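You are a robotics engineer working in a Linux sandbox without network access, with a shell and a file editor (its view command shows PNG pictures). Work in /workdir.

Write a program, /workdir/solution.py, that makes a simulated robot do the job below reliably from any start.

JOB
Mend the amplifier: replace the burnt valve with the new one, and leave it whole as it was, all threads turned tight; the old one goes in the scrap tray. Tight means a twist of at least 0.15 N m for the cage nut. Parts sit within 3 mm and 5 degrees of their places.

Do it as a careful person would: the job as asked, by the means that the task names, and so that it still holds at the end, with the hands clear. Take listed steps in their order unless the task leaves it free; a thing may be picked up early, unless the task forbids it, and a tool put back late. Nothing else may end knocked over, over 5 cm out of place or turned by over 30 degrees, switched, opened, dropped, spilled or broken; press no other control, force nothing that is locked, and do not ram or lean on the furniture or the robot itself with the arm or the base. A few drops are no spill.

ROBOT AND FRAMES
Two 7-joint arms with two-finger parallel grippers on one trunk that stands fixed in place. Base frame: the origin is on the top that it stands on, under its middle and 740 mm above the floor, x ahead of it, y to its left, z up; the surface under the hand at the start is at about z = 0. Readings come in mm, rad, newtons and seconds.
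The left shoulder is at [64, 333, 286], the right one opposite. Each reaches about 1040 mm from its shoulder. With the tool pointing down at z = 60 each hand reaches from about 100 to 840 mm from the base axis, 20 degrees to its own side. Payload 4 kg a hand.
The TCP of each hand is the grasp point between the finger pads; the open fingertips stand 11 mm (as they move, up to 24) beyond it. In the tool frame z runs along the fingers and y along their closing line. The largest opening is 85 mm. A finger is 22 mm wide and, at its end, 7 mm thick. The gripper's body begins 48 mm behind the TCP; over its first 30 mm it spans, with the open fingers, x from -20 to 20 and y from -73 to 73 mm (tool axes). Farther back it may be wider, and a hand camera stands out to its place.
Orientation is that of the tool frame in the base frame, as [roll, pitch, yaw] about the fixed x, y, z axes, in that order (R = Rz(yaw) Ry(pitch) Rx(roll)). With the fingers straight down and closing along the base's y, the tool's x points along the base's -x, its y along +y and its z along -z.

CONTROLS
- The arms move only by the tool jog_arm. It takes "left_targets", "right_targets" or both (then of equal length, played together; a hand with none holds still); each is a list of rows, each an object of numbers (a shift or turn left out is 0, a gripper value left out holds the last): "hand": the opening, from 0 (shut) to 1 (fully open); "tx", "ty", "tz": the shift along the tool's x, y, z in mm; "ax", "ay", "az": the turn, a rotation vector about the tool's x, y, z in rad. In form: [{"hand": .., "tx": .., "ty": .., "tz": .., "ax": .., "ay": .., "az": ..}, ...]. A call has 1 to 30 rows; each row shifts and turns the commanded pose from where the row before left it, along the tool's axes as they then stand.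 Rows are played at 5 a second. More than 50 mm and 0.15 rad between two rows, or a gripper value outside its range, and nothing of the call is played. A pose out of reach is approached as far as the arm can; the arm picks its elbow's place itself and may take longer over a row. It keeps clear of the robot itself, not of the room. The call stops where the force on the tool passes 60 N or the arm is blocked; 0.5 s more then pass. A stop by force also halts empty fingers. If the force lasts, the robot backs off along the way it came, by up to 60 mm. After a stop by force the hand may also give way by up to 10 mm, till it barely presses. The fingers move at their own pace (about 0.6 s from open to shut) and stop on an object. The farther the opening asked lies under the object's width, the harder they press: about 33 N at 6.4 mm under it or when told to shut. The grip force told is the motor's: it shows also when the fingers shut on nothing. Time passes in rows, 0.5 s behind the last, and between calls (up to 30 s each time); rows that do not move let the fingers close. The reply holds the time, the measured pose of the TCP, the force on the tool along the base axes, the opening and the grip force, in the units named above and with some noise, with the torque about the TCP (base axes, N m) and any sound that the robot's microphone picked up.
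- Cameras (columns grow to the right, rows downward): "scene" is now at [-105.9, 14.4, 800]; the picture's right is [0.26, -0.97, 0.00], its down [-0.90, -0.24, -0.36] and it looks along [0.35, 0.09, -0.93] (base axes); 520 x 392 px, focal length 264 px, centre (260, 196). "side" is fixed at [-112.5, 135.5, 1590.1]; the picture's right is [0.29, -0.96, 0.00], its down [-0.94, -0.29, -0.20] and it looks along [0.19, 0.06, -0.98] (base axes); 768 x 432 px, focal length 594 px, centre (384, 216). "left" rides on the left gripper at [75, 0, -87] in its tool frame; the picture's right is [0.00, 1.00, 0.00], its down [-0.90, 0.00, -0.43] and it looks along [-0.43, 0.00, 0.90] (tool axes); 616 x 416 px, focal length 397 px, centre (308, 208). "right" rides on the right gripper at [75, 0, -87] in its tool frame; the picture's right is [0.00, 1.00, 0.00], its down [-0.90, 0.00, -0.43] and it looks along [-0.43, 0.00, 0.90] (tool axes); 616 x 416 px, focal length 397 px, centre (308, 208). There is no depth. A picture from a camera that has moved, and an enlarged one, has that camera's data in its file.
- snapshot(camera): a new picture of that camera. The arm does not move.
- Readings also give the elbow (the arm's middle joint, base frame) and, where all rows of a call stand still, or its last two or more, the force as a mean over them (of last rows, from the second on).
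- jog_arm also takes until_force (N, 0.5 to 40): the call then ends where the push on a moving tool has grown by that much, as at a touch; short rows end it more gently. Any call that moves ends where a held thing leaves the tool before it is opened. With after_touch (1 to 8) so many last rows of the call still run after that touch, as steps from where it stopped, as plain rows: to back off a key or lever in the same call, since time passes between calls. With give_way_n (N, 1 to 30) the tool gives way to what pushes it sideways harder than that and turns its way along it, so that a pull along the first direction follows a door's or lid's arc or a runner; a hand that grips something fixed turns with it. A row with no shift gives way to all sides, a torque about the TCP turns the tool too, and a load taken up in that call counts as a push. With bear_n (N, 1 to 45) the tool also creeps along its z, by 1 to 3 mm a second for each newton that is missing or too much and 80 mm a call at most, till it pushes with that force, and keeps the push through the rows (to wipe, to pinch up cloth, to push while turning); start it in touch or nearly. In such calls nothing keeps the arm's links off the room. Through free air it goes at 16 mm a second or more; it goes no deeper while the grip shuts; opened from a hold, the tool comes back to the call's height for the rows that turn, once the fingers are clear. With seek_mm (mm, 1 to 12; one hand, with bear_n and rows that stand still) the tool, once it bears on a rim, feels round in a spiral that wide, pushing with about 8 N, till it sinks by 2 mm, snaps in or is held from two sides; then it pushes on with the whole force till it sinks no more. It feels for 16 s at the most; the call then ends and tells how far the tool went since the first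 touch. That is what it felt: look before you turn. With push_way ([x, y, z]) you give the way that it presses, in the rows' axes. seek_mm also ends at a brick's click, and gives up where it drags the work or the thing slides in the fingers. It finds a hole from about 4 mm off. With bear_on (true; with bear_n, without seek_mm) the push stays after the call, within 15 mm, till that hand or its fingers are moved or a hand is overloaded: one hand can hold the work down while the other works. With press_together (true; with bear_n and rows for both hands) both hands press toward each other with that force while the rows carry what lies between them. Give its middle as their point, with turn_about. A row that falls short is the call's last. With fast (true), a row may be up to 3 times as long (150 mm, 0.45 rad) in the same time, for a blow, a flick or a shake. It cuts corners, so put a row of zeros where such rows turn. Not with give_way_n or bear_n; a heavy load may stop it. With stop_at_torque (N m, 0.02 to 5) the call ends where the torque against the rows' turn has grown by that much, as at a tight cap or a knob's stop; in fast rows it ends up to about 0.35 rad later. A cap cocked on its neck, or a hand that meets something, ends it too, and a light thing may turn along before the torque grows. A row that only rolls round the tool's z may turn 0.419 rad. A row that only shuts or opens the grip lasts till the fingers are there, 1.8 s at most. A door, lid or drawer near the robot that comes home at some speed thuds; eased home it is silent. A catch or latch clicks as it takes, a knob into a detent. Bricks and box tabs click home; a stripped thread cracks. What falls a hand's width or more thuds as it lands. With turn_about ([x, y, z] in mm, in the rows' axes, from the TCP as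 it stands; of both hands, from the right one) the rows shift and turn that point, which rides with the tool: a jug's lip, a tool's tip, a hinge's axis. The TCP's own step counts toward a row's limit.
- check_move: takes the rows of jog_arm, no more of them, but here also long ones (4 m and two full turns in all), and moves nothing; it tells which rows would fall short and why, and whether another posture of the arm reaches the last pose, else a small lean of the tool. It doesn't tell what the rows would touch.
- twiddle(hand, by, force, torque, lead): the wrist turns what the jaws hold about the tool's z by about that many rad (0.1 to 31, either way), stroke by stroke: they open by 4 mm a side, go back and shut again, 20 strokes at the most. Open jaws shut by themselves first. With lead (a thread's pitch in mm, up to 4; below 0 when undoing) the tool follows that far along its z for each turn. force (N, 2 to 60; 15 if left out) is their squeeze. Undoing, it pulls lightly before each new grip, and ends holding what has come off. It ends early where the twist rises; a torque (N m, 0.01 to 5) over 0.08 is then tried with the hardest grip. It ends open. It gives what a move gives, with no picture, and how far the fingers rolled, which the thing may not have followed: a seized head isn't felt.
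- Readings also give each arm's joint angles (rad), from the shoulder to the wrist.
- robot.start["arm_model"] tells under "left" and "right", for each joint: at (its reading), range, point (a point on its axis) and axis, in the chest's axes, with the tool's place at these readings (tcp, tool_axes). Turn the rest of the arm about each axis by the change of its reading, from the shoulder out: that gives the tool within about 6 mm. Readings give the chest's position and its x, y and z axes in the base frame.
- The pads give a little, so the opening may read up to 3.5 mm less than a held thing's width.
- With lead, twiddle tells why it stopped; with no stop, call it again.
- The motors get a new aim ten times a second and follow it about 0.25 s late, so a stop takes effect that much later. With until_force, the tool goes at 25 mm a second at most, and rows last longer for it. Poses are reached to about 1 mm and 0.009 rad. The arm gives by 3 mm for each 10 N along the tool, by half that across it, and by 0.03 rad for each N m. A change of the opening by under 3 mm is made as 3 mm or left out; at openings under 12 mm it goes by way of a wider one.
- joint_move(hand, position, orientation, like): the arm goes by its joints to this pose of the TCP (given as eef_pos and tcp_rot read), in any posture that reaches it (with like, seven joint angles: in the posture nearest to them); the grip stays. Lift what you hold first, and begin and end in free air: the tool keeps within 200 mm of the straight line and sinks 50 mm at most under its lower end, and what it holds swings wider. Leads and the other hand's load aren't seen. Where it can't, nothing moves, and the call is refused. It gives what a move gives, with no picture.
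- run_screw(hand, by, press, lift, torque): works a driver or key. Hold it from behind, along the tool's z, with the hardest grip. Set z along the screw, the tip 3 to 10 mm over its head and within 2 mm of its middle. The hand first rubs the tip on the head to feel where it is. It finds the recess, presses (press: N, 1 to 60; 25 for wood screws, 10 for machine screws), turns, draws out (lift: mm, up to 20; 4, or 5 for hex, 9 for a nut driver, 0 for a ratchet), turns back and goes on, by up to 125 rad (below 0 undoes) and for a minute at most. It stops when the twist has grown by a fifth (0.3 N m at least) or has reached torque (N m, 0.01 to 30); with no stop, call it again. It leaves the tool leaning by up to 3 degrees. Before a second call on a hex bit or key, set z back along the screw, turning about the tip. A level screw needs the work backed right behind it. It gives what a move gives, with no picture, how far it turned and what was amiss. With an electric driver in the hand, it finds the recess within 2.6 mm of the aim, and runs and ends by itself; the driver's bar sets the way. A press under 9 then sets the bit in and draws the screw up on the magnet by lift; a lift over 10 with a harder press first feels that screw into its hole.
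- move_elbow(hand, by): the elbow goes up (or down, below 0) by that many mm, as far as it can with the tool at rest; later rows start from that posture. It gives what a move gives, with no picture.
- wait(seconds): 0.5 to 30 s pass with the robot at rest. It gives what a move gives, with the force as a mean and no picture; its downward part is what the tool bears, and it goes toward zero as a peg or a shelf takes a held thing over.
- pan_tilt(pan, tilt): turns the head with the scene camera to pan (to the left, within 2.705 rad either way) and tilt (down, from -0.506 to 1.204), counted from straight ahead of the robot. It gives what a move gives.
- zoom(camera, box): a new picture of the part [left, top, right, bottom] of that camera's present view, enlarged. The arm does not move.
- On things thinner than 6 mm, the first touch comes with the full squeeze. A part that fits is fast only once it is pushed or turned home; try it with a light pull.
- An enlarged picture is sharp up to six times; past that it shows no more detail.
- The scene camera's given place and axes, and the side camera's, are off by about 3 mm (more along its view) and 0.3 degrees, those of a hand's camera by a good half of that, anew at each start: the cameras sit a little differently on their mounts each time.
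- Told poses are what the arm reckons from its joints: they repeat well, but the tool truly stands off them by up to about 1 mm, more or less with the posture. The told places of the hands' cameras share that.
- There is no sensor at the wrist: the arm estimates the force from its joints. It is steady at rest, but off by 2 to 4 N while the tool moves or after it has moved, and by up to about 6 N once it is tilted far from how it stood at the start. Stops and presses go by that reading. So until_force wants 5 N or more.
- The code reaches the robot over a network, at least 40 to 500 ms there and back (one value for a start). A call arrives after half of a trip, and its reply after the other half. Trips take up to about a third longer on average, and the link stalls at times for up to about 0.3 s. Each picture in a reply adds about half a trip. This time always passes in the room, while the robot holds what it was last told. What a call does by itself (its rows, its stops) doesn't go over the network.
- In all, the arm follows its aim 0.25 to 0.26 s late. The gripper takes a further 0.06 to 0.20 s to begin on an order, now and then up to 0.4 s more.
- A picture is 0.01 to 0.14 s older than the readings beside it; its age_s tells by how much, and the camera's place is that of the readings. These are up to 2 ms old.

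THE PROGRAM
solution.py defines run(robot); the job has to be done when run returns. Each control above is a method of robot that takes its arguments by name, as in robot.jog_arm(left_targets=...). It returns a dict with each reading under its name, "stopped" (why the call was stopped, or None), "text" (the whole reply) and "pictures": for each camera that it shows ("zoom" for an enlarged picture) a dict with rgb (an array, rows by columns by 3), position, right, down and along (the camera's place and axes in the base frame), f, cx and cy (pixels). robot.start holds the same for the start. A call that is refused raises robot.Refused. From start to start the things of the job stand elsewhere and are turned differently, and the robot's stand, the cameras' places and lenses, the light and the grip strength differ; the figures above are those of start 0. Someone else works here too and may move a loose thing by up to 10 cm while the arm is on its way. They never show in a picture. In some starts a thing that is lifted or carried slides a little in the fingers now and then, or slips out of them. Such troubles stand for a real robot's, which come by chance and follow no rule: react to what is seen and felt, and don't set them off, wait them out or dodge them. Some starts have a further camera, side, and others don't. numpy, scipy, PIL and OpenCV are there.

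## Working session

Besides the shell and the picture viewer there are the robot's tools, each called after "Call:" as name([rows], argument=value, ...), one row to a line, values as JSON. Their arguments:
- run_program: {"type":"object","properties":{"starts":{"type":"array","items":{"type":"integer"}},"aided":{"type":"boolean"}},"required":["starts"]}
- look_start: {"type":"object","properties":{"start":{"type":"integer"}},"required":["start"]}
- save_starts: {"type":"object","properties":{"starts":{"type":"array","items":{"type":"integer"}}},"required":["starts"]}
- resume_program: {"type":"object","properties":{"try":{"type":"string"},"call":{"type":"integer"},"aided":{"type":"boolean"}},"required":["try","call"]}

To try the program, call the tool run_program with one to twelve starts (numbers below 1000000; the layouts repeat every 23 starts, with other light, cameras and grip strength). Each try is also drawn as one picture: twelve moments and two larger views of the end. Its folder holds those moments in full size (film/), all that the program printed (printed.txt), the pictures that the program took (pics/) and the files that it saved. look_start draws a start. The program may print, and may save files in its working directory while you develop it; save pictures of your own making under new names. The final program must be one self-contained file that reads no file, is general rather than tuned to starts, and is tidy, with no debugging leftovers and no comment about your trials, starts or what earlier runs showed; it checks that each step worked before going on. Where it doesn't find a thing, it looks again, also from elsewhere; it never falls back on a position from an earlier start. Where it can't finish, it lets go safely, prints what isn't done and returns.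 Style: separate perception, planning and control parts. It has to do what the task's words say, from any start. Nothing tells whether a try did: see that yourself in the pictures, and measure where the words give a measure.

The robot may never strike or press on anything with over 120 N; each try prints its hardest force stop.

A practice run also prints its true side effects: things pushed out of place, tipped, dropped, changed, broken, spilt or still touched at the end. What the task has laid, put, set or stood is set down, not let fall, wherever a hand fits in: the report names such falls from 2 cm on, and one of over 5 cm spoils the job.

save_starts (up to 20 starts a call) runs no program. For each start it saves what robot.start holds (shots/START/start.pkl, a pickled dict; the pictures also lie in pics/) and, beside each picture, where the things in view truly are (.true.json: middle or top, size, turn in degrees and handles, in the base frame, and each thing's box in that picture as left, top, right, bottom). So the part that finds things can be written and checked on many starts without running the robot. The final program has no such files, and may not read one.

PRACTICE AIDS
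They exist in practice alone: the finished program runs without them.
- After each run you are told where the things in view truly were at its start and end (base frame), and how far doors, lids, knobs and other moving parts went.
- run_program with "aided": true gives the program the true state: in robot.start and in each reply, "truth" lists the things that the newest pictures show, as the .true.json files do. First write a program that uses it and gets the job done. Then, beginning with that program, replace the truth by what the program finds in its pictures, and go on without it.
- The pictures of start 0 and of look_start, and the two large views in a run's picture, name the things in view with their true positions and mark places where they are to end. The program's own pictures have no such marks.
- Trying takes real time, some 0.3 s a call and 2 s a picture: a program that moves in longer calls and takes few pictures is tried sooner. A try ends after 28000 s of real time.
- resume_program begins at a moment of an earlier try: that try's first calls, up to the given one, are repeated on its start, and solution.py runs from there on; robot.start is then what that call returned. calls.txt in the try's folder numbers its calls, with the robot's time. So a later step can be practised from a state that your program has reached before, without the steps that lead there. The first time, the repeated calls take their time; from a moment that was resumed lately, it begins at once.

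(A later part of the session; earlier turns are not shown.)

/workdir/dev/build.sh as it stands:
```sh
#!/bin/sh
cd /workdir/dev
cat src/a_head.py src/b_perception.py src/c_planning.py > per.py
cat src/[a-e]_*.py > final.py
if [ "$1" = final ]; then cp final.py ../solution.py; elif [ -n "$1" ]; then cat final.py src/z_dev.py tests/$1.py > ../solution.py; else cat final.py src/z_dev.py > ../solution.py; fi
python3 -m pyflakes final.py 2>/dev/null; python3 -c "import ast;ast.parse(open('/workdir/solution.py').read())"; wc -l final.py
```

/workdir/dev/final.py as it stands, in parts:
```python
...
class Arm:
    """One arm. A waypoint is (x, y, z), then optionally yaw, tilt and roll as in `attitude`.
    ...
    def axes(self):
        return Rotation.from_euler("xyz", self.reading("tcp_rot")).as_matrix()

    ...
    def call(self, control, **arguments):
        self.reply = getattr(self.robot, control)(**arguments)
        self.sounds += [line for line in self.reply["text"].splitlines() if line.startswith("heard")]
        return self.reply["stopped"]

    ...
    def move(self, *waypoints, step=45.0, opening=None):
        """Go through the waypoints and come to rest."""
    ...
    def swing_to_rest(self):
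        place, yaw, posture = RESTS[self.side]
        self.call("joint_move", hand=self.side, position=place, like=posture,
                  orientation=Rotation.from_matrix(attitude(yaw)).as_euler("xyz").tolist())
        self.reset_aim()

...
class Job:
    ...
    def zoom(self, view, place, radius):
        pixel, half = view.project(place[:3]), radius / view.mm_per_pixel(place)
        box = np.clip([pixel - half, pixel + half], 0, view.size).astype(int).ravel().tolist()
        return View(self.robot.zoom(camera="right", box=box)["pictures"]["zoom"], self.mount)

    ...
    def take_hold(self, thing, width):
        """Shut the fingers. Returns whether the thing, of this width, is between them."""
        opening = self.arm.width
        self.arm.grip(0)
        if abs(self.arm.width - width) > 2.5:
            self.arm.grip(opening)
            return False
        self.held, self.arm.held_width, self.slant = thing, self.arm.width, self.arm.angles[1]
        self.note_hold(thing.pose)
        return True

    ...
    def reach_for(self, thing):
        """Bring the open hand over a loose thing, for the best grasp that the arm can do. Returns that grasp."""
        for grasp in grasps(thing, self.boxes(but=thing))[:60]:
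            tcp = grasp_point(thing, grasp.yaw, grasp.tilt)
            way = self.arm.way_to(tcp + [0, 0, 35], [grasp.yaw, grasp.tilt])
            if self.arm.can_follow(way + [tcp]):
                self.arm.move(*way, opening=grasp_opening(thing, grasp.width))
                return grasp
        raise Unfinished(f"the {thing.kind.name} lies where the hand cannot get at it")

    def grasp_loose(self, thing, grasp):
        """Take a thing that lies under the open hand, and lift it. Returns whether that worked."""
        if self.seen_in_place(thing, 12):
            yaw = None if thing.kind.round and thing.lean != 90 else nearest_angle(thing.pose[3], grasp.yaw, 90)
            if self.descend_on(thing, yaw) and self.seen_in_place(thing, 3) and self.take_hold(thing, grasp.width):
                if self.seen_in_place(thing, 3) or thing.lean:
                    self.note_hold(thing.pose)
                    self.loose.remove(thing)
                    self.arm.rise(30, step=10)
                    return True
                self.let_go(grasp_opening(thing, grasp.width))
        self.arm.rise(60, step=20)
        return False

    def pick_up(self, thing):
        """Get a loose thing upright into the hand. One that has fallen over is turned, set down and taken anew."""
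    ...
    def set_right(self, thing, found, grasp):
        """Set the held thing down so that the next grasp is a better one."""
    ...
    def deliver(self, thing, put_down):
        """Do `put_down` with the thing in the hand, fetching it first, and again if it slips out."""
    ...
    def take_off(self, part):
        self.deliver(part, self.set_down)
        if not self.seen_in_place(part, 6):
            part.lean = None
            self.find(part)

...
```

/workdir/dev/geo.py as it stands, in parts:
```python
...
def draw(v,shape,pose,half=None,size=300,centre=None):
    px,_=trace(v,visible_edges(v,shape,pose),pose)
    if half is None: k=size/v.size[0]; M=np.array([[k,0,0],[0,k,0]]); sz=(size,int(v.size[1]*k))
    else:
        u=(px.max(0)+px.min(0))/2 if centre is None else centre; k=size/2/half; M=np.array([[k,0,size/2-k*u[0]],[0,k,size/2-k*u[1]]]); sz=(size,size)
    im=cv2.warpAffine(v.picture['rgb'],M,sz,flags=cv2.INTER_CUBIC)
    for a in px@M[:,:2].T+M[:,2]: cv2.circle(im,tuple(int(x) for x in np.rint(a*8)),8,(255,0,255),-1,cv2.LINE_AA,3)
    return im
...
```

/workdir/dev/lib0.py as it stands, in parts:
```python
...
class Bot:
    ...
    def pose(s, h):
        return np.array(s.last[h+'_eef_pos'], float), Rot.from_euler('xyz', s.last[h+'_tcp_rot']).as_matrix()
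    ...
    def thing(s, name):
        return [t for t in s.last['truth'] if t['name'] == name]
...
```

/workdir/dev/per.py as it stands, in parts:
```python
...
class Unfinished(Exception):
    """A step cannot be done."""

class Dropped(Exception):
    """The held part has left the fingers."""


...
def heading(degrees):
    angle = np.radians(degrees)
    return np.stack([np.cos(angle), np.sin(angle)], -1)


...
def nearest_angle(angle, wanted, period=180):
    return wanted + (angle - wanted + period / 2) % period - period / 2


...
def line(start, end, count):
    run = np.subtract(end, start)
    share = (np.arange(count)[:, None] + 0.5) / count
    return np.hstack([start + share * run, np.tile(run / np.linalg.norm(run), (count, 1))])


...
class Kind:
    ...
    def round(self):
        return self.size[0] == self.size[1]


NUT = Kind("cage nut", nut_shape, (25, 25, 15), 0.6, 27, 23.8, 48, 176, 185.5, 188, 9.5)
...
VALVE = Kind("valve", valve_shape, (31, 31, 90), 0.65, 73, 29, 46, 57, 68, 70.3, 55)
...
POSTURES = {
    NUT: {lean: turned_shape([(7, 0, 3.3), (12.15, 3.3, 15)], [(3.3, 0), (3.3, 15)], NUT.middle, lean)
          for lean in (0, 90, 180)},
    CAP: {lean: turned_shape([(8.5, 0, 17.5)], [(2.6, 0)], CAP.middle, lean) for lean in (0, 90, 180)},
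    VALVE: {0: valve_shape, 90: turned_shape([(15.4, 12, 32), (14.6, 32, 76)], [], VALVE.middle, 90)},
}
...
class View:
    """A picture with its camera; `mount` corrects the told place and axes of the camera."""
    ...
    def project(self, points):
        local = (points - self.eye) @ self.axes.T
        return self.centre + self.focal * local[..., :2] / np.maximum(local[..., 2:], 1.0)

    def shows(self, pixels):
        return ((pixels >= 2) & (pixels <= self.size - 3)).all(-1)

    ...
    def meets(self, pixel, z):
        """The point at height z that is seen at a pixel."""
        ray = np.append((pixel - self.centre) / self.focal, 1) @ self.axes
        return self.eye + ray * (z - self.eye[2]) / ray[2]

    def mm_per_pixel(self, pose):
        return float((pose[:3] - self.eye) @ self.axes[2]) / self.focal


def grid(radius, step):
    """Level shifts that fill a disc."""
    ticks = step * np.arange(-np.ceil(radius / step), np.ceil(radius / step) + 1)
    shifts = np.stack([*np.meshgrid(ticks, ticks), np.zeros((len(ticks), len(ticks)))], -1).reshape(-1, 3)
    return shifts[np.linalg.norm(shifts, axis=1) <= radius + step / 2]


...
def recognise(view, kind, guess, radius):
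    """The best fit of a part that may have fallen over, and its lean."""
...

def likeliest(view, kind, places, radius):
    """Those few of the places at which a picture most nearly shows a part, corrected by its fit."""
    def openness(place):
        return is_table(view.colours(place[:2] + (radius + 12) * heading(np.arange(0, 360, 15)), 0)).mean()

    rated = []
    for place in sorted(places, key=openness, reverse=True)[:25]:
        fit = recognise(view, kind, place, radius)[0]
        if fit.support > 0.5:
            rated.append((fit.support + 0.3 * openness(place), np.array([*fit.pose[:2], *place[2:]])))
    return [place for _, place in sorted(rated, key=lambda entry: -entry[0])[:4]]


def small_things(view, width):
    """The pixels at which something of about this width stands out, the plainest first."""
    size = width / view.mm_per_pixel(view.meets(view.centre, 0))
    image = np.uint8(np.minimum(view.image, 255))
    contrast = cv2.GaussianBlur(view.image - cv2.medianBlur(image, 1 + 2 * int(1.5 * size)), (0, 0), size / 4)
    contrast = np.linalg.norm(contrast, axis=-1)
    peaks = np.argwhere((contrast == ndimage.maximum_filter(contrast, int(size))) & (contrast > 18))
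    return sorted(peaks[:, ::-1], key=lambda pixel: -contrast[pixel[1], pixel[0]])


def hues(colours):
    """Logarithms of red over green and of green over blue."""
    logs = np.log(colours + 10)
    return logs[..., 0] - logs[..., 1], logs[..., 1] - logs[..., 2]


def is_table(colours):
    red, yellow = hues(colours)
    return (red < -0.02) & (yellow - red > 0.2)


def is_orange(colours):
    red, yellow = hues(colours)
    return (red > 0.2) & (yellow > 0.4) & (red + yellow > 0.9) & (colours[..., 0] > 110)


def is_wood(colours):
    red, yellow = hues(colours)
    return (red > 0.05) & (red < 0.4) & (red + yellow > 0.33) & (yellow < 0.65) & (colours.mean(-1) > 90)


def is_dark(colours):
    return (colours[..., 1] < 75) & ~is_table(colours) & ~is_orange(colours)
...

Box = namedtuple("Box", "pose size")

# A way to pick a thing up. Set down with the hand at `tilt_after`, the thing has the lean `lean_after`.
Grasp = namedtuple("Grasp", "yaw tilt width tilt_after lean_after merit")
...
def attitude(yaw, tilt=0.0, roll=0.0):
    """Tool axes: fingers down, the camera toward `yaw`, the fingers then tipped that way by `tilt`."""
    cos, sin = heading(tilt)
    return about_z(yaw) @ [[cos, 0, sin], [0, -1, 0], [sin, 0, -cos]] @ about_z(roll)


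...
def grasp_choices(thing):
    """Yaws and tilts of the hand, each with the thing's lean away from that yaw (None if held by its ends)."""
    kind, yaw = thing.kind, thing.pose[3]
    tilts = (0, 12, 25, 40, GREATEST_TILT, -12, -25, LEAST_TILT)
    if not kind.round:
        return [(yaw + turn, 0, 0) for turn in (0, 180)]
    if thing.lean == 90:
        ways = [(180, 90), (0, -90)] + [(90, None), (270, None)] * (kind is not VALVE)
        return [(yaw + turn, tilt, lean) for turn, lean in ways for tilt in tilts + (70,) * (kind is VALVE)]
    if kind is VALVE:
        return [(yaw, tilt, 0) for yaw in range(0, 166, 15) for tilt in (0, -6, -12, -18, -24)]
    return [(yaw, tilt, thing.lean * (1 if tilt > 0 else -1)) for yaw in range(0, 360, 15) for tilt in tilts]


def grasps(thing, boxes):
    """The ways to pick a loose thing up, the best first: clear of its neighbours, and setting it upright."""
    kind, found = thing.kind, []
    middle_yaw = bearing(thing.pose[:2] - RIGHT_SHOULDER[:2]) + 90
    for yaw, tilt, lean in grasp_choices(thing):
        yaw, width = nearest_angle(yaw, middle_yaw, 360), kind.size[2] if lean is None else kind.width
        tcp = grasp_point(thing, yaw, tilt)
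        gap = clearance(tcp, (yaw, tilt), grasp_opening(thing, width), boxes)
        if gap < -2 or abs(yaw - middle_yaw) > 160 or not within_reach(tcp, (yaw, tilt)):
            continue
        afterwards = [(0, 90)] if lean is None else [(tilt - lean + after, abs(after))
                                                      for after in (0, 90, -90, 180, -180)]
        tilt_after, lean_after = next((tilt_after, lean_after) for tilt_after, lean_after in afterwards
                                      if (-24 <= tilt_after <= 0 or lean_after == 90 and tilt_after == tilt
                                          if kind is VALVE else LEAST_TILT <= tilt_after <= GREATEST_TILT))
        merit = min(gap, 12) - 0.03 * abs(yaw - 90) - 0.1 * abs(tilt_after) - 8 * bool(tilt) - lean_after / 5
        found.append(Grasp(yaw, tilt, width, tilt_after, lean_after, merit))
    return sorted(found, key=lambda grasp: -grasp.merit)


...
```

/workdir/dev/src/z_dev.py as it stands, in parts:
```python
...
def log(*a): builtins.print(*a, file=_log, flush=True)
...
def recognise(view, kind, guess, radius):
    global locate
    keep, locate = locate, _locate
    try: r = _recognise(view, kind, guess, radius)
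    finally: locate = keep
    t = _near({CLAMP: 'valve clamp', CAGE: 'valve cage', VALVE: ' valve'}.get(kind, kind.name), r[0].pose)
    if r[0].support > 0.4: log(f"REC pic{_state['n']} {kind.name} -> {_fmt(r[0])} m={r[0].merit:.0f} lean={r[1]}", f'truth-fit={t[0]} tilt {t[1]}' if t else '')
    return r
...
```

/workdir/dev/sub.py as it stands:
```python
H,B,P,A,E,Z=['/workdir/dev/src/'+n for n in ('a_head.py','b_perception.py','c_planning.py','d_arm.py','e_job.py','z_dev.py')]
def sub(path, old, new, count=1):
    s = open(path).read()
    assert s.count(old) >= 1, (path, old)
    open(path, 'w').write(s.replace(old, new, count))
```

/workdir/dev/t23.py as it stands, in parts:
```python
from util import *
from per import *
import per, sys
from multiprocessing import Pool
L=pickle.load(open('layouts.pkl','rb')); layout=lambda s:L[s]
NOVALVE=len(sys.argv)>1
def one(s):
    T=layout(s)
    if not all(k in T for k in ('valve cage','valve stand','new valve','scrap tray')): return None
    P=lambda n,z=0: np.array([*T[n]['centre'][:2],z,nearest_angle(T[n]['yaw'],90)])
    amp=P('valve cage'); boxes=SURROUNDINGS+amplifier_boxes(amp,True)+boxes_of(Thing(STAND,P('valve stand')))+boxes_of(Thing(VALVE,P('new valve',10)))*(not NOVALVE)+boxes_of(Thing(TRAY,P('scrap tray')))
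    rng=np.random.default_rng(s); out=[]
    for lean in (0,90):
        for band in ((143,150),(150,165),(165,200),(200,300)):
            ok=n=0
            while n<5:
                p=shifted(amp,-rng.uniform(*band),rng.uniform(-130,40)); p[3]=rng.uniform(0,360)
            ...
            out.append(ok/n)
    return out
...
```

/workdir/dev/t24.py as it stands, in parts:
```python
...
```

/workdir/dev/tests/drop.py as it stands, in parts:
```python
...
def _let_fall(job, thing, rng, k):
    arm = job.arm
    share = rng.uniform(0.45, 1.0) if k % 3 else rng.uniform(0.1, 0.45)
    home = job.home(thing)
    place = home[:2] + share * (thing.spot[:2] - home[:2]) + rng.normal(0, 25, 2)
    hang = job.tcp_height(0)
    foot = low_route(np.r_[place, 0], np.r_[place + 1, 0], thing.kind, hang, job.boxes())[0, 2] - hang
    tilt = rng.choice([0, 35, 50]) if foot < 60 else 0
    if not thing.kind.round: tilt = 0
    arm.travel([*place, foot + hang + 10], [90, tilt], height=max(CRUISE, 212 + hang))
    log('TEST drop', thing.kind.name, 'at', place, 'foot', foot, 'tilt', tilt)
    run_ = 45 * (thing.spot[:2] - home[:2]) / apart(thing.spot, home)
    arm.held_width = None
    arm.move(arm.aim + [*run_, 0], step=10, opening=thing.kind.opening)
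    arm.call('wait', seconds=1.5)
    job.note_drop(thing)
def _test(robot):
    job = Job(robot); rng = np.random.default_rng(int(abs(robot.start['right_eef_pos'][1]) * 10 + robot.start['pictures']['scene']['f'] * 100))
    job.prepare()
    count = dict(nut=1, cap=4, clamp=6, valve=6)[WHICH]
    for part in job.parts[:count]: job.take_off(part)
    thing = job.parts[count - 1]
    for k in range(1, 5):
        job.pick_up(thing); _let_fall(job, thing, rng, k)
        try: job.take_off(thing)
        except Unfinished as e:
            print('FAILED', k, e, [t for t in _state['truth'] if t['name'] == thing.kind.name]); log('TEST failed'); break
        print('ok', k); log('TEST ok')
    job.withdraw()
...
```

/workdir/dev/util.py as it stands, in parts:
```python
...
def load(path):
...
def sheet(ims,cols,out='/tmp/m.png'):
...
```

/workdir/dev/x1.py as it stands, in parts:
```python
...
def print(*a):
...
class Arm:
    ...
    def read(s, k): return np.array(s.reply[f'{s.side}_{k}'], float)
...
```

```bash
cd /workdir/dev && python3 - <<'EOF'
from sub import *
sub(H,'[(7, 0, 3.3), (12.15, 3.3, 15)]','[(8.05, 0, 3.4), (12.25, 3.4, 15)]')
EOF
./build.sh; python3 t24.py | grep -c WRONG; cat > t26.py <<'EOF'
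from geo import *
ims=[]
for f,X in (('031_start1/s069',[271.8,-425,0,147.7]),('031_start1/s070',[47.6,122.6,0,243.2]),('031_start5/s021',[75.4,-536.7,0,315.5]),('031_start5/s020',[210.2,-452.2,0,-38.8]),('031_start5/s033',[180.5,-407.9,0,141])):
    p=load('../runs/'+f+'.png'); v=View(p,np.array(p['mount'])); X=np.array(X)
    ims.append(draw(v,POSTURES[NUT][90],X,half=45/v.mm_per_pixel(X),size=260)); print(v.size,v.mm_per_pixel(X))
sheet(ims,5)
EOF
python3 t26.py
```

```text
1554 final.py
2
[616 416] 1.1788209951453248
[616 416] 0.23167510028743174
[616 416] 0.2293684830229139
[616 416] 0.22945660799343504
[616 416] 1.28297949041207
```

View /tmp/m.png

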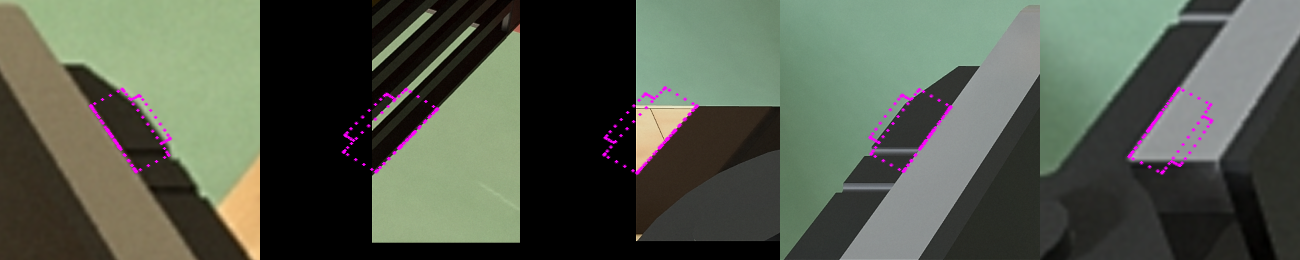

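```bash
cd /workdir/dev && python3 - <<'EOF'
from sub import *
s=open(B).read()
a=s.index('def likeliest'); b=s.index('def hues')
s=s[:a]+'''def small_things(view, width):
    """The hand camera's pixels, off its border and the open fingers, at which a thing this wide stands out."""
    size = width / view.mm_per_pixel(view.meets(view.centre, 0))
    image = np.uint8(np.minimum(view.image, 255))
    contrast = cv2.GaussianBlur(view.image - cv2.medianBlur(image, 1 + 2 * int(1.5 * size)), (0, 0), size / 4)
    contrast = np.linalg.norm(contrast, axis=-1)
    pixels = np.argwhere((contrast == ndimage.maximum_filter(contrast, int(size))) & (contrast > 15))[:, ::-1]
    across, down = ((pixels - view.centre) / view.focal).T
    on_fingers = (np.abs(across) > 0.28) & (down > 0.08)
    return pixels[view.shows(pixels - 0.7 * size) & view.shows(pixels + 0.7 * size) & ~on_fingers]


def likeliest(view, kind, places, radius):
    """Those few of the places at which a picture most nearly shows a part, corrected by its fit."""
    def openness(place):
        around = view.colours(place[:2] + (radius + 12) * heading(np.arange(0, 360, 15)), place[2])
        return np.mean(is_table(around) | is_orange(around))

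    def shines(place):
        colours = view.colours(place[:2] + grid(radius, 1.5)[:, :2], place[2] + 12)
        return np.mean((colours.mean(-1) > 100) & ~is_table(colours) & ~is_orange(colours)) > 0.04

    rated = []
    places = [place for place in places if shines(place) and (place[2] or openness(place) > 0.15)]
    for place in sorted(places, key=openness, reverse=True)[:20]:
        fit = recognise(view, kind, place, radius)[0]
        if fit.support > 0.5:
            rated.append((fit.support + 0.3 * openness(place), np.array([*fit.pose[:2], *place[2:]])))
    return [place for _, place in sorted(rated, key=lambda entry: -entry[0])[:4]]


'''+s[b:]
open(B,'w').write(s)

sub(H,'''class Dropped(Exception):''','''class Unreachable(Unfinished):
    """The hand cannot get at a thing where it lies."""


class Dropped(Exception):''')
sub(P,'''each with the thing's lean away from that yaw (None if held by its ends)."""''','''each with the thing's lean away from that yaw (None if held askew)."""''')
sub(P,'''        ways = [(180, 90), (0, -90)] + [(90, None), (270, None)] * (kind is not VALVE)
''','''        ways = [(180, 90), (0, -90)] + [(turn, None) for turn in range(0, 360, 30) if turn % 180 and kind is not VALVE]
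''')
sub(P,"kind.size[2] if lean is None else kind.width","ASKEW_WIDTH if lean is None else kind.width")
sub(P,"if gap < -2 or","if gap < -4 or")
sub(P,'''
Box = namedtuple''','''ASKEW_WIDTH = 21.0          # about how wide a nut or cap is that is held at any odd angle

Box = namedtuple''')
sub(P,'''        found.append(Grasp(''','''        merit -= 3 * abs(heading(2 * (yaw - thing.pose[3]))[1]) if lean is None else 0
        found.append(Grasp(''')
sub(E,'''        if abs(self.arm.width - width) > 2.5:''','''        if abs(self.arm.width - width) > (10 if width == ASKEW_WIDTH else 2.5):''')
sub(E,'''        raise Unfinished(f"the {thing.kind.name} lies where''','''        raise Unreachable(f"the {thing.kind.name} lies where''')
sub(E,'''            yaw = None if thing.kind.round and thing.lean != 90 else nearest_angle(thing.pose[3], grasp.yaw, 90)
''','''            any_yaw = thing.kind.round and thing.lean != 90 or grasp.width == ASKEW_WIDTH
            yaw = None if any_yaw else nearest_angle(thing.pose[3], grasp.yaw)
''')
sub(E,'''        self.deliver(part, self.set_down)
        if not''','''        """Take a part off and park it. If it falls into a tight corner, it waits there until more is clear."""
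        try:
            self.deliver(part, self.set_down)
        except Unreachable:
            if part.pose[2] > 1:
                raise
            return
        if not''')
sub(Z,'''    if r[0].support > 0.4: log''','''    if r[0].support > 0.6 or view.mm_per_pixel(guess) < 0.7: log''')
sub('tests/drop.py','''    share = rng.uniform(0.45, 1.0) if k % 3 else rng.uniform(0.1, 0.45)''','''    share = rng.uniform(0.3, 0.8) if k % 2 else rng.uniform(0.0, 0.3)''')
sub('tests/drop.py','''        job.pick_up(thing); _let_fall(job, thing, rng, k)
        try: job.take_off(thing)
''','''        try: job.pick_up(thing); _let_fall(job, thing, rng, k); job.take_off(thing)
''')
sub('tests/drop.py',"[t for t in _state['truth'] if t['name'] == thing.kind.name])","[(t['centre'], t['tilt']) for t in _state['truth'] if t['name'] == thing.kind.name])")
EOF
./build.sh drop; python3 t23.py; python3 t23.py 1
cat > ts.sh <<'EOF'
#!/bin/sh
for d in /workdir/runs/$1*; do echo "== $(basename $d)"; grep -E "TEST|RET reach_for|RET look_at|RET search|CALL set_right|RAISE (find|reach_for|set_right|set_down|pick_up)|RET take_hold F|held thing left" $d/log.txt | sed -E 's/RET //g; s/held=.*//; s/CALL set_right.*/SR/; s/reach_for Grasp//; s/look_at True/L/; s/look_at False/l/; s/search True/S/; s/search False/s/; s/.*held thing left.*/SLIP/; s/(foot [0-9]+)[.0-9]*/\1/; s/TEST //; s/\.( |\])/\1/g; s/ +/ /g' | cut -c1-90 | awk '{printf "%s", $0 " "} /^ok/{print ""}'; echo; done
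EOF
chmod +x ts.sh
```

```text
1575 final.py
19 [0.79 0.96 0.98 0.98 0.72 0.92 0.99 0.94]
19 [0.81 0.98 1.   0.99 0.85 0.99 1.   0.97]
```

Call:
run_program(starts=[0,2,3,6,7,8], aided=true)

```text
start 0: the program ran to its end; ended at 705 s after 348 calls; force stops 0; side effects: none; picture: runs/032_start0/film.png
truly, at the start (base frame, mm): amplifier chassis middle [186.0, 109.0, 94.0], turned -88.0 degrees; valve cage middle [143.0, 107.0, 128.0], turned -88.0 degrees; new valve middle [175.0, -76.0, 55.0], turned -180.0 degrees; cage nut middle [139.0, 203.0, 184.0], turned -88.0 degrees; cage nut middle [146.0, 11.0, 184.0], turned -88.0 degrees; scrap tray top [30.0, -151.0, 2.0], turned -95.0 degrees
truly, at the end (base frame, mm): amplifier chassis middle [186.0, 109.0, 94.0], turned -88.0 degrees; valve cage middle [143.0, 107.0, 128.0], turned -88.0 degrees; new valve middle [173.0, -78.0, 55.0], turned -179.0 degrees; cage nut middle [139.0, 203.0, 184.0], turned -88.0 degrees; cage nut middle [224.0, -64.0, 8.0], turned -172.0 degrees; scrap tray top [30.0, -151.0, 2.0], turned -95.0 degrees; valve stand middle [174.0, -108.0, 11.0], turned -89.0 degrees; amplifier leaflet middle [426.0, 497.0, 133.0], turned -105.0 degrees; scrap tray middle [30.0, -151.0, 18.0], turned -95.0 degrees
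ok 1
ok 2
ok 3
FAILED 4 the cage nut could not be picked up [([139.0, 203.0, 184.0], 0), ([224.0, -64.0, 8.0], 0)]

start 2: the program ran to its end; ended at 661 s after 416 calls; force stops 0; side effects: none; picture: runs/032_start2/film.png
truly, at the start (base frame, mm): amplifier chassis middle [229.0, 157.0, 94.0], turned -97.0 degrees; valve cage middle [186.0, 162.0, 128.0], turned -97.0 degrees; new valve middle [313.0, -66.0, 55.0], turned 156.0 degrees; cage nut middle [197.0, 257.0, 184.0], turned -97.0 degrees; cage nut middle [175.0, 67.0, 184.0], turned -97.0 degrees; scrap tray top [137.0, -133.0, 2.0], turned -67.0 degrees; valve stand middle [301.0, -93.0, 11.0], turned -114.0 degrees
truly, at the end (base frame, mm): amplifier chassis middle [229.0, 157.0, 94.0], turned -97.0 degrees; valve cage middle [186.0, 162.0, 128.0], turned -97.0 degrees; new valve middle [313.0, -66.0, 55.0], turned 154.0 degrees; cage nut middle [197.0, 257.0, 184.0], turned -97.0 degrees; cage nut middle [287.0, -90.0, 30.0], turned 156.0 degrees; scrap tray top [137.0, -133.0, 2.0], turned -67.0 degrees; valve stand middle [300.0, -93.0, 11.0], turned -115.0 degrees; scrap tray middle [137.0, -133.0, 18.0], turned -67.0 degrees; amplifier leaflet middle [490.0, 528.0, 133.0], turned -91.0 degrees
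ok 1
ok 2
ok 3
FAILED 4 the cage nut could not be picked up [([197.0, 257.0, 184.0], 0), ([287.0, -90.0, 30.0], 180)]

start 3: the program ran to its end; ended at 404 s after 154 calls; force stops 0; side effects: none; picture: runs/032_start3/film.png
truly, at the start (base frame, mm): amplifier chassis middle [219.0, 158.0, 94.0], turned -91.0 degrees; valve cage middle [176.0, 158.0, 128.0], turned -91.0 degrees; good valve middle [176.0, 186.0, 102.0], turned -91.0 degrees; new valve middle [317.0, -95.0, 55.0], turned -150.0 degrees; cage nut middle [177.0, 254.0, 184.0], turned -91.0 degrees; cage nut middle [174.0, 62.0, 184.0], turned -91.0 degrees; burnt valve middle [175.0, 130.0, 102.0], turned -91.0 degrees; scrap tray top [154.0, -98.0, 2.0], turned -108.0 degrees
truly, at the end (base frame, mm): amplifier chassis middle [219.0, 158.0, 94.0], turned -91.0 degrees; valve cage middle [176.0, 158.0, 128.0], turned -91.0 degrees; good valve middle [176.0, 186.0, 102.0], turned -91.0 degrees; new valve middle [317.0, -95.0, 55.0], turned -150.0 degrees; cage nut middle [177.0, 254.0, 184.0], turned -91.0 degrees; cage nut middle [269.0, 11.0, 12.0], turned -40.0 degrees; burnt valve middle [175.0, 130.0, 102.0], turned -91.0 degrees; scrap tray top [154.0, -98.0, 2.0], turned -108.0 degrees; valve stand middle [332.0, -121.0, 11.0], turned -60.0 degrees; scrap tray middle [154.0, -98.0, 18.0], turned -108.0 degrees
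FAILED 1 the cage nut was not found [([177.0, 254.0, 184.0], 0), ([269.0, 11.0, 12.0], 90)]

start 6: the program ran to its end; ended at 506 s after 248 calls; force stops 0; side effects: none; picture: runs/032_start6/film.png
truly, at the start (base frame, mm): amplifier chassis middle [236.0, 134.0, 94.0], turned -68.0 degrees; valve cage middle [196.0, 118.0, 128.0], turned -68.0 degrees; new valve middle [271.0, -79.0, 55.0], turned 152.0 degrees; cage nut middle [160.0, 207.0, 184.0], turned -68.0 degrees; cage nut middle [232.0, 29.0, 184.0], turned -68.0 degrees; scrap tray top [64.0, -166.0, 2.0], turned -59.0 degrees; amplifier leaflet middle [465.0, 556.0, 133.0], turned -77.0 degrees; valve stand middle [257.0, -105.0, 11.0], turned -118.0 degrees
truly, at the end (base frame, mm): amplifier chassis middle [236.0, 134.0, 94.0], turned -68.0 degrees; valve cage middle [196.0, 118.0, 128.0], turned -68.0 degrees; new valve middle [162.0, -50.0, 15.0], turned -111.0 degrees; cage nut middle [160.0, 207.0, 184.0], turned -68.0 degrees; cage nut middle [368.0, 31.0, 12.0], turned 125.0 degrees; scrap tray top [61.0, -168.0, 2.0], turned -58.0 degrees; valve stand middle [257.0, -105.0, 11.0], turned -118.0 degrees; scrap tray middle [61.0, -168.0, 18.0], turned -58.0 degrees; amplifier leaflet middle [465.0, 556.0, 133.0], turned -77.0 degrees
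ok 1
ok 2
FAILED 3 the cage nut was not found [([160.0, 207.0, 184.0], 0), ([368.0, 31.0, 12.0], 90)]

start 7: the program ran to its end; ended at 578 s after 222 calls; force stops 0; side effects: none; picture: runs/032_start7/film.png
truly, at the start (base frame, mm): amplifier chassis middle [181.0, 73.0, 94.0], turned -92.0 degrees; valve cage middle [138.0, 75.0, 128.0], turned -92.0 degrees; good valve middle [139.0, 103.0, 102.0], turned -92.0 degrees; new valve middle [208.0, -220.0, 55.0], turned 165.0 degrees; cage nut middle [141.0, 171.0, 184.0], turned -92.0 degrees; cage nut middle [135.0, -21.0, 184.0], turned -92.0 degrees; burnt valve middle [137.0, 47.0, 102.0], turned -92.0 degrees; scrap tray top [30.0, -180.0, 2.0], turned -93.0 degrees; amplifier leaflet middle [414.0, 362.0, 133.0], turned -93.0 degrees
truly, at the end (base frame, mm): amplifier chassis middle [181.0, 73.0, 94.0], turned -92.0 degrees; valve cage middle [138.0, 75.0, 128.0], turned -92.0 degrees; good valve middle [139.0, 103.0, 102.0], turned -92.0 degrees; new valve middle [208.0, -220.0, 55.0], turned 165.0 degrees; cage nut middle [141.0, 171.0, 184.0], turned -92.0 degrees; cage nut middle [210.0, -81.0, 8.0], turned 10.0 degrees; burnt valve middle [137.0, 47.0, 102.0], turned -92.0 degrees; scrap tray top [30.0, -180.0, 2.0], turned -93.0 degrees; valve stand middle [200.0, -249.0, 11.0], turned -105.0 degrees; scrap tray middle [30.0, -180.0, 18.0], turned -93.0 degrees; amplifier leaflet middle [414.0, 362.0, 133.0], turned -93.0 degrees
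FAILED 1 the cage nut could not be picked up [([141.0, 171.0, 184.0], 0), ([210.0, -81.0, 8.0], 0)]

start 8: the program ran to its end; ended at 505 s after 259 calls; force stops 0; side effects: none; picture: runs/032_start8/film.png
truly, at the start (base frame, mm): amplifier chassis middle [182.0, 115.0, 94.0], turned -98.0 degrees; valve cage middle [139.0, 121.0, 128.0], turned -98.0 degrees; new valve middle [249.0, -175.0, 55.0], turned -175.0 degrees; cage nut middle [152.0, 217.0, 184.0], turned -98.0 degrees; cage nut middle [126.0, 26.0, 184.0], turned -98.0 degrees; scrap tray top [75.0, -175.0, 2.0], turned -98.0 degrees
truly, at the end (base frame, mm): amplifier chassis middle [182.0, 115.0, 94.0], turned -98.0 degrees; valve cage middle [139.0, 121.0, 128.0], turned -98.0 degrees; new valve middle [249.0, -175.0, 55.0], turned -175.0 degrees; cage nut middle [152.0, 217.0, 184.0], turned -98.0 degrees; cage nut middle [204.0, -55.0, 12.0], turned -166.0 degrees; scrap tray top [75.0, -175.0, 2.0], turned -98.0 degrees; valve stand middle [251.0, -205.0, 11.0], turned -85.0 degrees; scrap tray middle [75.0, -175.0, 18.0], turned -98.0 degrees; amplifier leaflet middle [454.0, 482.0, 133.0], turned -84.0 degrees
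ok 1
FAILED 2 the cage nut could not be picked up [([152.0, 217.0, 184.0], 0), ([204.0, -55.0, 12.0], 90)]
```

```bash
cd /workdir && dev/ts.sh 032 | cut -c1-700; for s in 7 8; do echo "=== $s"; tac runs/032_start$s/log.txt | grep -m1 -B22 "RET reach_for" | tac | sed -E 's/ q=\[[^]]*\]//; s/ +/ /g' | cut -c1-170 | head -14; done
```

```text
== 032_start0
L  L  [90 0 23.8 0 0 12 ]  drop cage nut at [ 293 -118.4] foot 69 tilt 0 l  S  L  [90 0 23.8 0 0 12 ]  ok 
L  [90 0 23.8 0 0 12 ]  drop cage nut at [242.3 -56.7] foot 139 tilt 0 l  S  L  [150 55 23.8 -35 90 -19.3]  SR L  [ 89.8 55 23.8 -35 0 0.5]  SR L  [90 0 23.8 0 0 12 ]  ok 
L  [90 0 23.8 0 0 12 ]  drop cage nut at [ 359.5 -102.3] foot 69 tilt 0 l  S  L  [90 0 23.8 0 0 12 ]  ok 
L  [90 0 23.8 0 0 12 ]  drop cage nut at [211.4 -14.3] foot 190 tilt 0 l  S  L  [30 0 23.8 0 0 -4.5]  L  [30 0 23.8 0 0 -4.7]  L  [30 0 23.8 0 0 -4.5]  L  [30 0 23.8 0 0 -4.8]  L  [30 0 23.8 0 0 -4.7]  L  [30 0 23.8 0 0 -4.8]  L  [30 0 23.8 0 0 -4.9]  L  [30 0 23.8 0 0 -4.9]  RAISE pick_up Unfinished the cage nut could not be picked up failed 
== 032_start2
L  L  [90 0 23.8 0 0 12 ]  drop cage nut at [305.9 -58.2] foot 114 tilt 0 l  S  L  [285 -35 23.8 55 90 -29.3]  SR L  [ 89.5 -35 23.8 55 0 -1.5]  SR L  [90 0 23.8 0 0 12 ]  ok 
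L  [90 0 23.8 0 0 12 ]  drop cage nut at [145.5 80.1] foot 205 tilt 0 l  S  L  [105 0 23.8 0 0 2.6]  ok 
L  [90 0 23.8 0 0 12 ]  drop cage nut at [ 307.6 -127.2] foot 114 tilt 0 l  s  s  s  S  L  [90 0 23.8 0 0 3 ]  L  [90 0 23.8 0 0 3 ]  L  [90 0 23.8 0 0 3 ]  L  [90 0 23.8 0 0 3 ]  L  [90 0 23.8 0 0 3 ]  L  ok 
L  [90 0 23.8 0 0 12 ]  drop cage nut at [291.7 -71.5] foot 114 tilt 0 l  S  L  [105 0 23.8 0 0 3.3]  L  [105 0 23.8 0 0 3.1]  L  [105 0 23.8 0 0 3.2]  L  [105 0 23.8 0 0 3.2]  take_hold False  L  [105 0 23.8 0 0 3.4]  L  [105 0 23.8 0 0 3.3]  L  [105 0 23.8 0 0 3.2]  L  [105 0 23.8 0 0 3.2]  RAISE pick_up Unfinished the cage nut could not be picked up failed 
== 032_start3
L  L  [90 0 23.8 0 0 12 ]  drop cage nut at [315.1 -56.6] foot 114 tilt 0 l  s  s  s  s  s  s  s  s  s  s  RAISE find Unfinished the cage nut was not found RAISE pick_up Unfinished the cage nut was not found failed 
== 032_start6
L  L  [90 0 23.8 0 0 12 ]  drop cage nut at [ 412.4 -174.9] foot 40 tilt 50 l  S  L  [90 0 23.8 0 0 12 ]  ok 
L  [90 0 23.8 0 0 12 ]  drop cage nut at [270.4 -35.7] foot 139 tilt 0 l  S  L  [136.4 55 23.8 -35 0 -5.4]  SR L  [90 0 23.8 0 0 12 ]  ok 
L  [90 0 23.8 0 0 12 ]  drop cage nut at [292.3 -63.1] foot 139 tilt 0 l  s  s  s  s  s  s  s  s  s  s  RAISE find Unfinished the cage nut was not found RAISE pick_up Unfinished the cage nut was not found failed 
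== 032_start7
L  L  [90 0 23.8 0 0 12 ]  drop cage nut at [208.1 -81.7] foot 139 tilt 0 l  S  L  [270 0 23.8 0 0 -3.8]  L  [270 0 23.8 0 0 -3.8]  L  [270 0 23.8 0 0 -3.7]  L  [270 0 23.8 0 0 -3.6]  L  [270 0 23.8 0 0 -3.9]  L  [270 0 23.8 0 0 -3.7]  L  [270 0 23.8 0 0 -3.7]  L  [270 0 23.8 0 0 -3.7]  RAISE pick_up Unfinished the cage nut could not be picked up failed 
== 032_start8
L  L  [90 0 23.8 0 0 12 ]  drop cage nut at [301.5 -68.2] foot 70 tilt 0 l  S  L  [90 0 23.8 0 0 12 ]  l  S  L  [105 0 23.8 0 0 7.9]  ok 
L  [90 0 23.8 0 0 12 ]  drop cage nut at [180 -11.2] foot 190 tilt 0 L  [256.3 0 21 0 90 -14.2]  L  [254.5 0 21 0 90 -14.4]  L  [251.6 0 21 0 90 -13.7]  L  [252.2 0 21 0 90 -13.8]  L  [254.7 0 21 0 90 -14 ]  L  [255.3 0 21 0 90 -14 ]  L  [251.7 0 21 0 90 -13.8]  L  [254.1 0 21 0 90 -13.9]  RAISE pick_up Unfinished the cage nut could not be picked up failed 
=== 7
RET reach_for Grasp[270. 0. 23.8 0. 0. -3.7] 
 #216 snapshot {'camera': 'right'} pic 35
FIT locate pic35 nut_shape (12, 0) d=[ 0.1 -0.4 0. -0. ] -> [210.4 -81.2 0. 0. ] s=0.90 truth-fit=[-0.4 0.2 -0. ] tilt 0
 #217 [563.7] jog_arm 3 p=[210.6 -80.7 56.9] F=[-1.9 -2. 1.9] Mz=0.15 w=48.0 g=0.0 
 #218 [566.0] jog_arm 6['until_force'] p=[210.4 -81. 37.8] F=[ 0.4 -1.7 2.5] Mz=0.0 w=48.0 g=0.1 stopped in row 6 (right hand): the force on the tool changed by as much a
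 #219 [567.6] jog_arm 4['until_force'] p=[210.8 -80.8 37.6] F=[-1.7 -2. 2.9] Mz=0.06 w=48.0 g=0.0 stopped in row 3 (right hand): the force on the tool changed by as much 
 #220 [569.7] jog_arm 5 p=[209.9 -81.2 97.5] F=[-0.7 -1.8 1.3] Mz=0.02 w=48.0 g=0.1 
RAISE pick_up Unfinished the cage nut could not be picked up
RAISE take_off Unfinished the cage nut could not be picked up
TEST failed
CALL withdraw ()
 #221 [576.7] jog_arm 30 p=[ 301.1 -150. 329.3] F=[-1.2 -0.4 1.4] Mz=-0.01 w=85.2 g=0.0 
 #222 [578.2] jog_arm 2 p=[ 301.2 -150. 329.4] F=[-0.9 -0.7 1.3] Mz=-0.01 w=85.2 g=0.0 
END 578.2 mount [-0.4 -0.3 4.9] [0.5 0.3 0. ] amp [138. 74.8 0. 88. ]
=== 8
RET reach_for Grasp[254.1 0. 21. 0. 90. -13.9] 
 #252 snapshot {'camera': 'right'} pic 52
FIT locate pic52 shape (12, 15) d=[-0.1 -0.4 0. 0.7] -> [204. -54.7 0. 104.8] s=0.88 
 #253 [491.4] jog_arm 3 p=[204.7 -54.9 55.8] F=[2. 0.2 0.5] Mz=-0.07 w=33.3 g=0.0 
 #254 [492.6] jog_arm 3 p=[204.8 -54.8 55.8] F=[2. 0.2 0.4] Mz=-0.06 w=33.3 g=0.1 
 #255 [493.7] jog_arm 3 p=[203.8 -54.8 55.8] F=[1.9 0.2 0.8] Mz=-0.07 w=33.3 g=0.1 
 #256 [495.6] jog_arm 7['until_force'] p=[203. -54.1 37.4] F=[ 1.7 -0.4 3.3] Mz=0.01 w=33.3 g=0.0 stopped in row 6 (right hand): the force on the tool changed by as much 
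 #257 [496.7] jog_arm 4['until_force'] p=[203.7 -54.1 37.1] F=[ 0.9 -1.5 4. ] Mz=-0.02 w=33.3 g=0.0 stopped in row 3 (right hand): the force on the tool changed by as muc
 #258 [498.2] jog_arm 5 p=[203. -54.5 97.3] F=[ 0.6 -1.4 -0.4] Mz=-0.18 w=33.3 g=0.1 
RAISE pick_up Unfinished the cage nut could not be picked up
RAISE take_off Unfinished the cage nut could not be picked up
TEST failed
CALL withdraw ()
 #259 [504.8] jog_arm 30 p=[ 300. -149.2 329.9] F=[ 0. -0.9 2.1] Mz=0.0 w=85.1 g=0.0 
```

```bash
cd /workdir/dev && cat > tests/hand.py <<'EOF'


def _test(robot):
    job = Job(robot); arm = job.arm
    left = Arm(robot, "left"); left.move([min(left.aim[0], 300), *left.aim[1:]]); left.swing_to_rest()
    robot.pan_tilt(pan=0.1, tilt=1.0)
    arm.move([250, -60, 450, 90, 0, 0])
    for roll, opening in ((0, 36), (90, 36), (0, 48)):
        arm.move([150, 130, 400, 90, 90, roll], opening=opening)
        v = View(robot.snapshot(camera='scene')['pictures']['scene'])
        u = v.project(arm.position - 110 * arm.axes[:, 2]); h = 165 / v.mm_per_pixel(arm.position)
        robot.zoom(camera='scene', box=[int(u[0] - h), int(u[1] - h * .75), int(u[0] + h), int(u[1] + h * .75)])
_run = _test
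EOF
./build.sh hand; cd ..; grep -n -E "stopped in row|heard" runs/032_start6/log.txt | sed -n '1,40p' | sed -E 's/ q=\[[^]]*\]//; s/ +/ /g' | grep -E "heard|60 N|blocked" | cut -c1-100,200-330; python3 - <<'EOF'
import json,glob
last=None
for f in sorted(glob.glob('/workdir/runs/032_start6/s*.json')):
    d=json.load(open(f)); v=[(t['centre'],t['tilt']) for t in d['truth'] if t['name']=='new valve']
    if v and v!=last: print(f[-9:],v,[round(x) for x in d['tcp']]); last=v
EOF
```

```text
1575 final.py
230: #131 [283.3] jog_arm 7 p=[299.4 -70.1 176.3] F=[-0.3 1.1 0.4] Mz=-0.01 w=47.7 g=0.0 ['heard: th
349: #190 [376.3] jog_arm 7 p=[321.5 -97.1 176.1] F=[ 0. -0.1 0.5] Mz=-0.03 w=47.7 g=0.1 ['heard: th
s001.json [([271.0, -79.0, 55.0], 0)] [300, -60, 430]
s047.json [([162.0, -50.0, 15.0], 92)] [322, -97, 118]
```

Call:
run_program(starts=[7], aided=true)

```text
start 7: the program crashed; ended at 18 s after 5 calls; force stops 0; side effects: none; picture: runs/033_start7/film.png
truly, at the start (base frame, mm): amplifier chassis middle [181.0, 73.0, 94.0], turned -92.0 degrees; valve cage middle [138.0, 75.0, 128.0], turned -92.0 degrees; good valve middle [139.0, 103.0, 102.0], turned -92.0 degrees; new valve middle [208.0, -220.0, 55.0], turned 165.0 degrees; cage nut middle [141.0, 171.0, 184.0], turned -92.0 degrees; cage nut middle [135.0, -21.0, 184.0], turned -92.0 degrees; burnt valve middle [137.0, 47.0, 102.0], turned -92.0 degrees; scrap tray top [30.0, -180.0, 2.0], turned -93.0 degrees; amplifier leaflet middle [414.0, 362.0, 133.0], turned -93.0 degrees
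truly, at the end (base frame, mm): amplifier chassis middle [181.0, 73.0, 94.0], turned -92.0 degrees; valve cage middle [138.0, 75.0, 128.0], turned -92.0 degrees; good valve middle [139.0, 103.0, 102.0], turned -92.0 degrees; new valve middle [208.0, -220.0, 55.0], turned 165.0 degrees; cage nut middle [141.0, 171.0, 184.0], turned -92.0 degrees; cage nut middle [135.0, -21.0, 184.0], turned -92.0 degrees; burnt valve middle [137.0, 47.0, 102.0], turned -92.0 degrees; scrap tray top [30.0, -180.0, 2.0], turned -93.0 degrees; amplifier leaflet middle [414.0, 362.0, 133.0], turned -93.0 degrees
Traceback (most recent call last):
  File "solution.py", line 1654, in run
    try: _run(_Robot(robot))
         ~~~~^^^^^^^^^^^^^^^
  File "solution.py", line 1665, in _test
    arm.move([150, 130, 400, 90, 90, roll], opening=opening)
    ~~~~~~~~^^^^^^^^^^^^^^^^^^^^^^^^^^^^^^^^^^^^^^^^^^^^^^^^
  File "solution.py", line 896, in move
    self.jog(rows[first:first + 30])
    ~~~~~~~~^^^^^^^^^^^^^^^^^^^^^^^^
  File "solution.py", line 862, in jog
    raise Unfinished(f"the {self.side} arm did not get through: {stopped or 'out of reach'}")
<run_path>.Unfinished: the right arm did not get through: out of reach
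```

```bash
cd /workdir/dev && sed -i 's/arm.move(\[150, 130, 400, 90, 90, roll\]/arm.move([300, 220, 400, 70, 75, roll]/' tests/hand.py && ./build.sh hand
```

```text
1575 final.py
```

Call:
run_program(starts=[7], aided=true)

```text
start 7: the program ran to its end; ended at 31 s after 13 calls; force stops 0; side effects: none; picture: runs/034_start7/film.png
truly, at the start (base frame, mm): amplifier chassis middle [181.0, 73.0, 94.0], turned -92.0 degrees; valve cage middle [138.0, 75.0, 128.0], turned -92.0 degrees; good valve middle [139.0, 103.0, 102.0], turned -92.0 degrees; new valve middle [208.0, -220.0, 55.0], turned 165.0 degrees; cage nut middle [141.0, 171.0, 184.0], turned -92.0 degrees; cage nut middle [135.0, -21.0, 184.0], turned -92.0 degrees; burnt valve middle [137.0, 47.0, 102.0], turned -92.0 degrees; scrap tray top [30.0, -180.0, 2.0], turned -93.0 degrees; amplifier leaflet middle [414.0, 362.0, 133.0], turned -93.0 degrees
truly, at the end (base frame, mm): amplifier chassis middle [181.0, 73.0, 94.0], turned -92.0 degrees; valve cage middle [138.0, 75.0, 128.0], turned -92.0 degrees; good valve middle [139.0, 103.0, 102.0], turned -92.0 degrees; new valve middle [208.0, -220.0, 55.0], turned 165.0 degrees; cage nut middle [141.0, 171.0, 184.0], turned -92.0 degrees; cage nut middle [135.0, -21.0, 184.0], turned -92.0 degrees; burnt valve middle [137.0, 47.0, 102.0], turned -92.0 degrees; scrap tray top [30.0, -180.0, 2.0], turned -93.0 degrees; amplifier leaflet middle [414.0, 362.0, 133.0], turned -93.0 degrees
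```

```bash
cd /workdir/dev && cat > t27.py <<'EOF'
from geo import *
ims=[]
for n,plane in ((2,1),(4,0)):
    p=load(f'../runs/034_start7/s00{n}.png'); v=View(p); R=np.array(p['R']); tcp=np.array(p['tcp'])
    print((v.eye-tcp)@R)
    zs=np.arange(-260,40,0.45); ws=np.arange(-130,130,0.45)
    Zs,Ws=np.meshgrid(zs,ws); X=tcp+Zs[...,None]*R[:,2]+Ws[...,None]*R[:,plane]
    im=cv2.remap(p['rgb'],v.project(X).astype(np.float32),None,cv2.INTER_LINEAR)
    im=np.uint8(255*(im/255.)**0.6)
    for z in range(-260,41,20):
        c=int((z+260)/.45); cv2.line(im,(c,0),(c,len(ws)),(255,0,0) if z%100==0 else (255,160,160),1); cv2.putText(im,str(z),(c+1,12),0,.35,(0,0,255))
    for w in range(-120,121,20):
        c=int((w+130)/.45); cv2.line(im,(0,c),(len(zs),c),(255,0,0) if w==0 else (255,160,160),1); cv2.putText(im,str(w),(1,c-1),0,.35,(0,0,255))
    ims.append(im)
sheet(ims,2)
EOF
python3 t27.py
```

```text
[ 309.64 -294.42 -430.83]
[-295.1  -311.78 -429.45]
```

View /tmp/m.png

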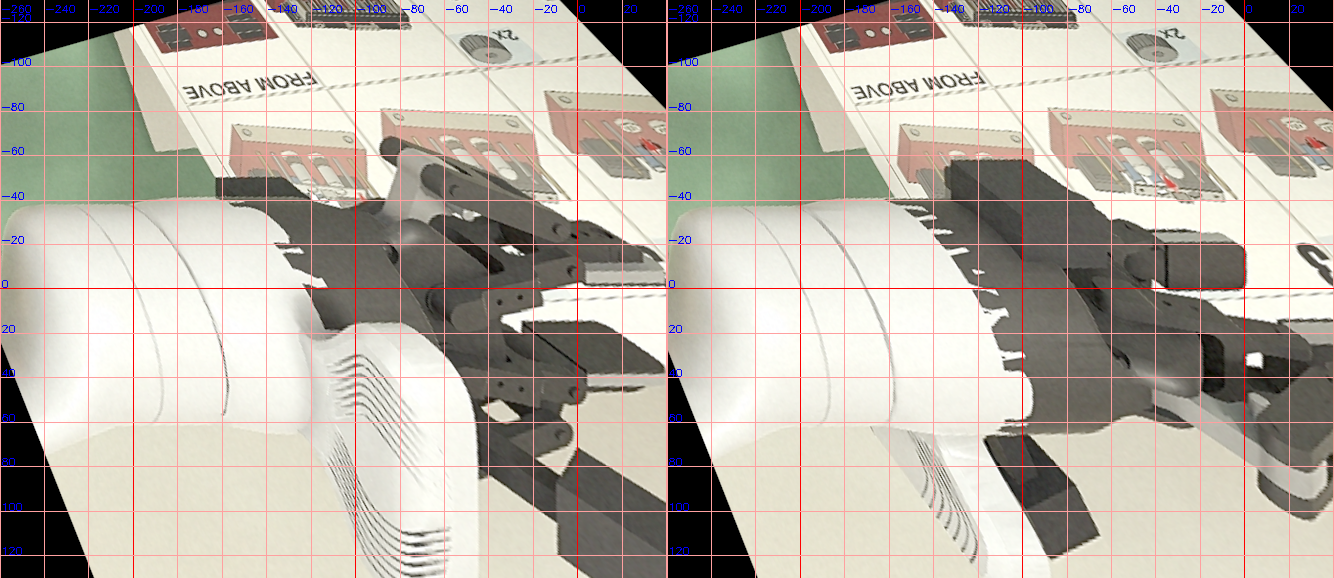

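```bash
cd /workdir/dev && cat > tests/hand.py <<'EOF'


def _test(robot):
    job = Job(robot); arm = job.arm
    left = Arm(robot, "left"); left.move([min(left.aim[0], 300), *left.aim[1:]]); left.swing_to_rest()
    robot.pan_tilt(pan=0.0, tilt=0.8)
    eye = View(robot.snapshot(camera='scene')['pictures']['scene']).eye
    arm.move([300, -60, 450, 90, 0, 0])
    tcp = np.array([330, eye[1] + 100, 430.]); s = eye - tcp; s[1] = 0; s /= np.linalg.norm(s)
    r0 = max(range(-90, 91), key=lambda r: attitude(90, 90, r)[:, 0] @ s)
    for roll, opening in ((r0, 36), (r0 - 90 * np.sign(r0), 36)):
        arm.move([*tcp, 90, 90, roll], opening=opening); arm.call('wait', seconds=1)
        v = View(robot.snapshot(camera='scene')['pictures']['scene'])
        u = v.project(arm.position - 110 * arm.axes[:, 2]); h = 175 / v.mm_per_pixel(arm.position)
        robot.zoom(camera='scene', box=[int(u[0] - h), int(u[1] - h * .8), int(u[0] + h), int(u[1] + h * .8)])
_run = _test
EOF
./build.sh hand
```

```text
1575 final.py
```

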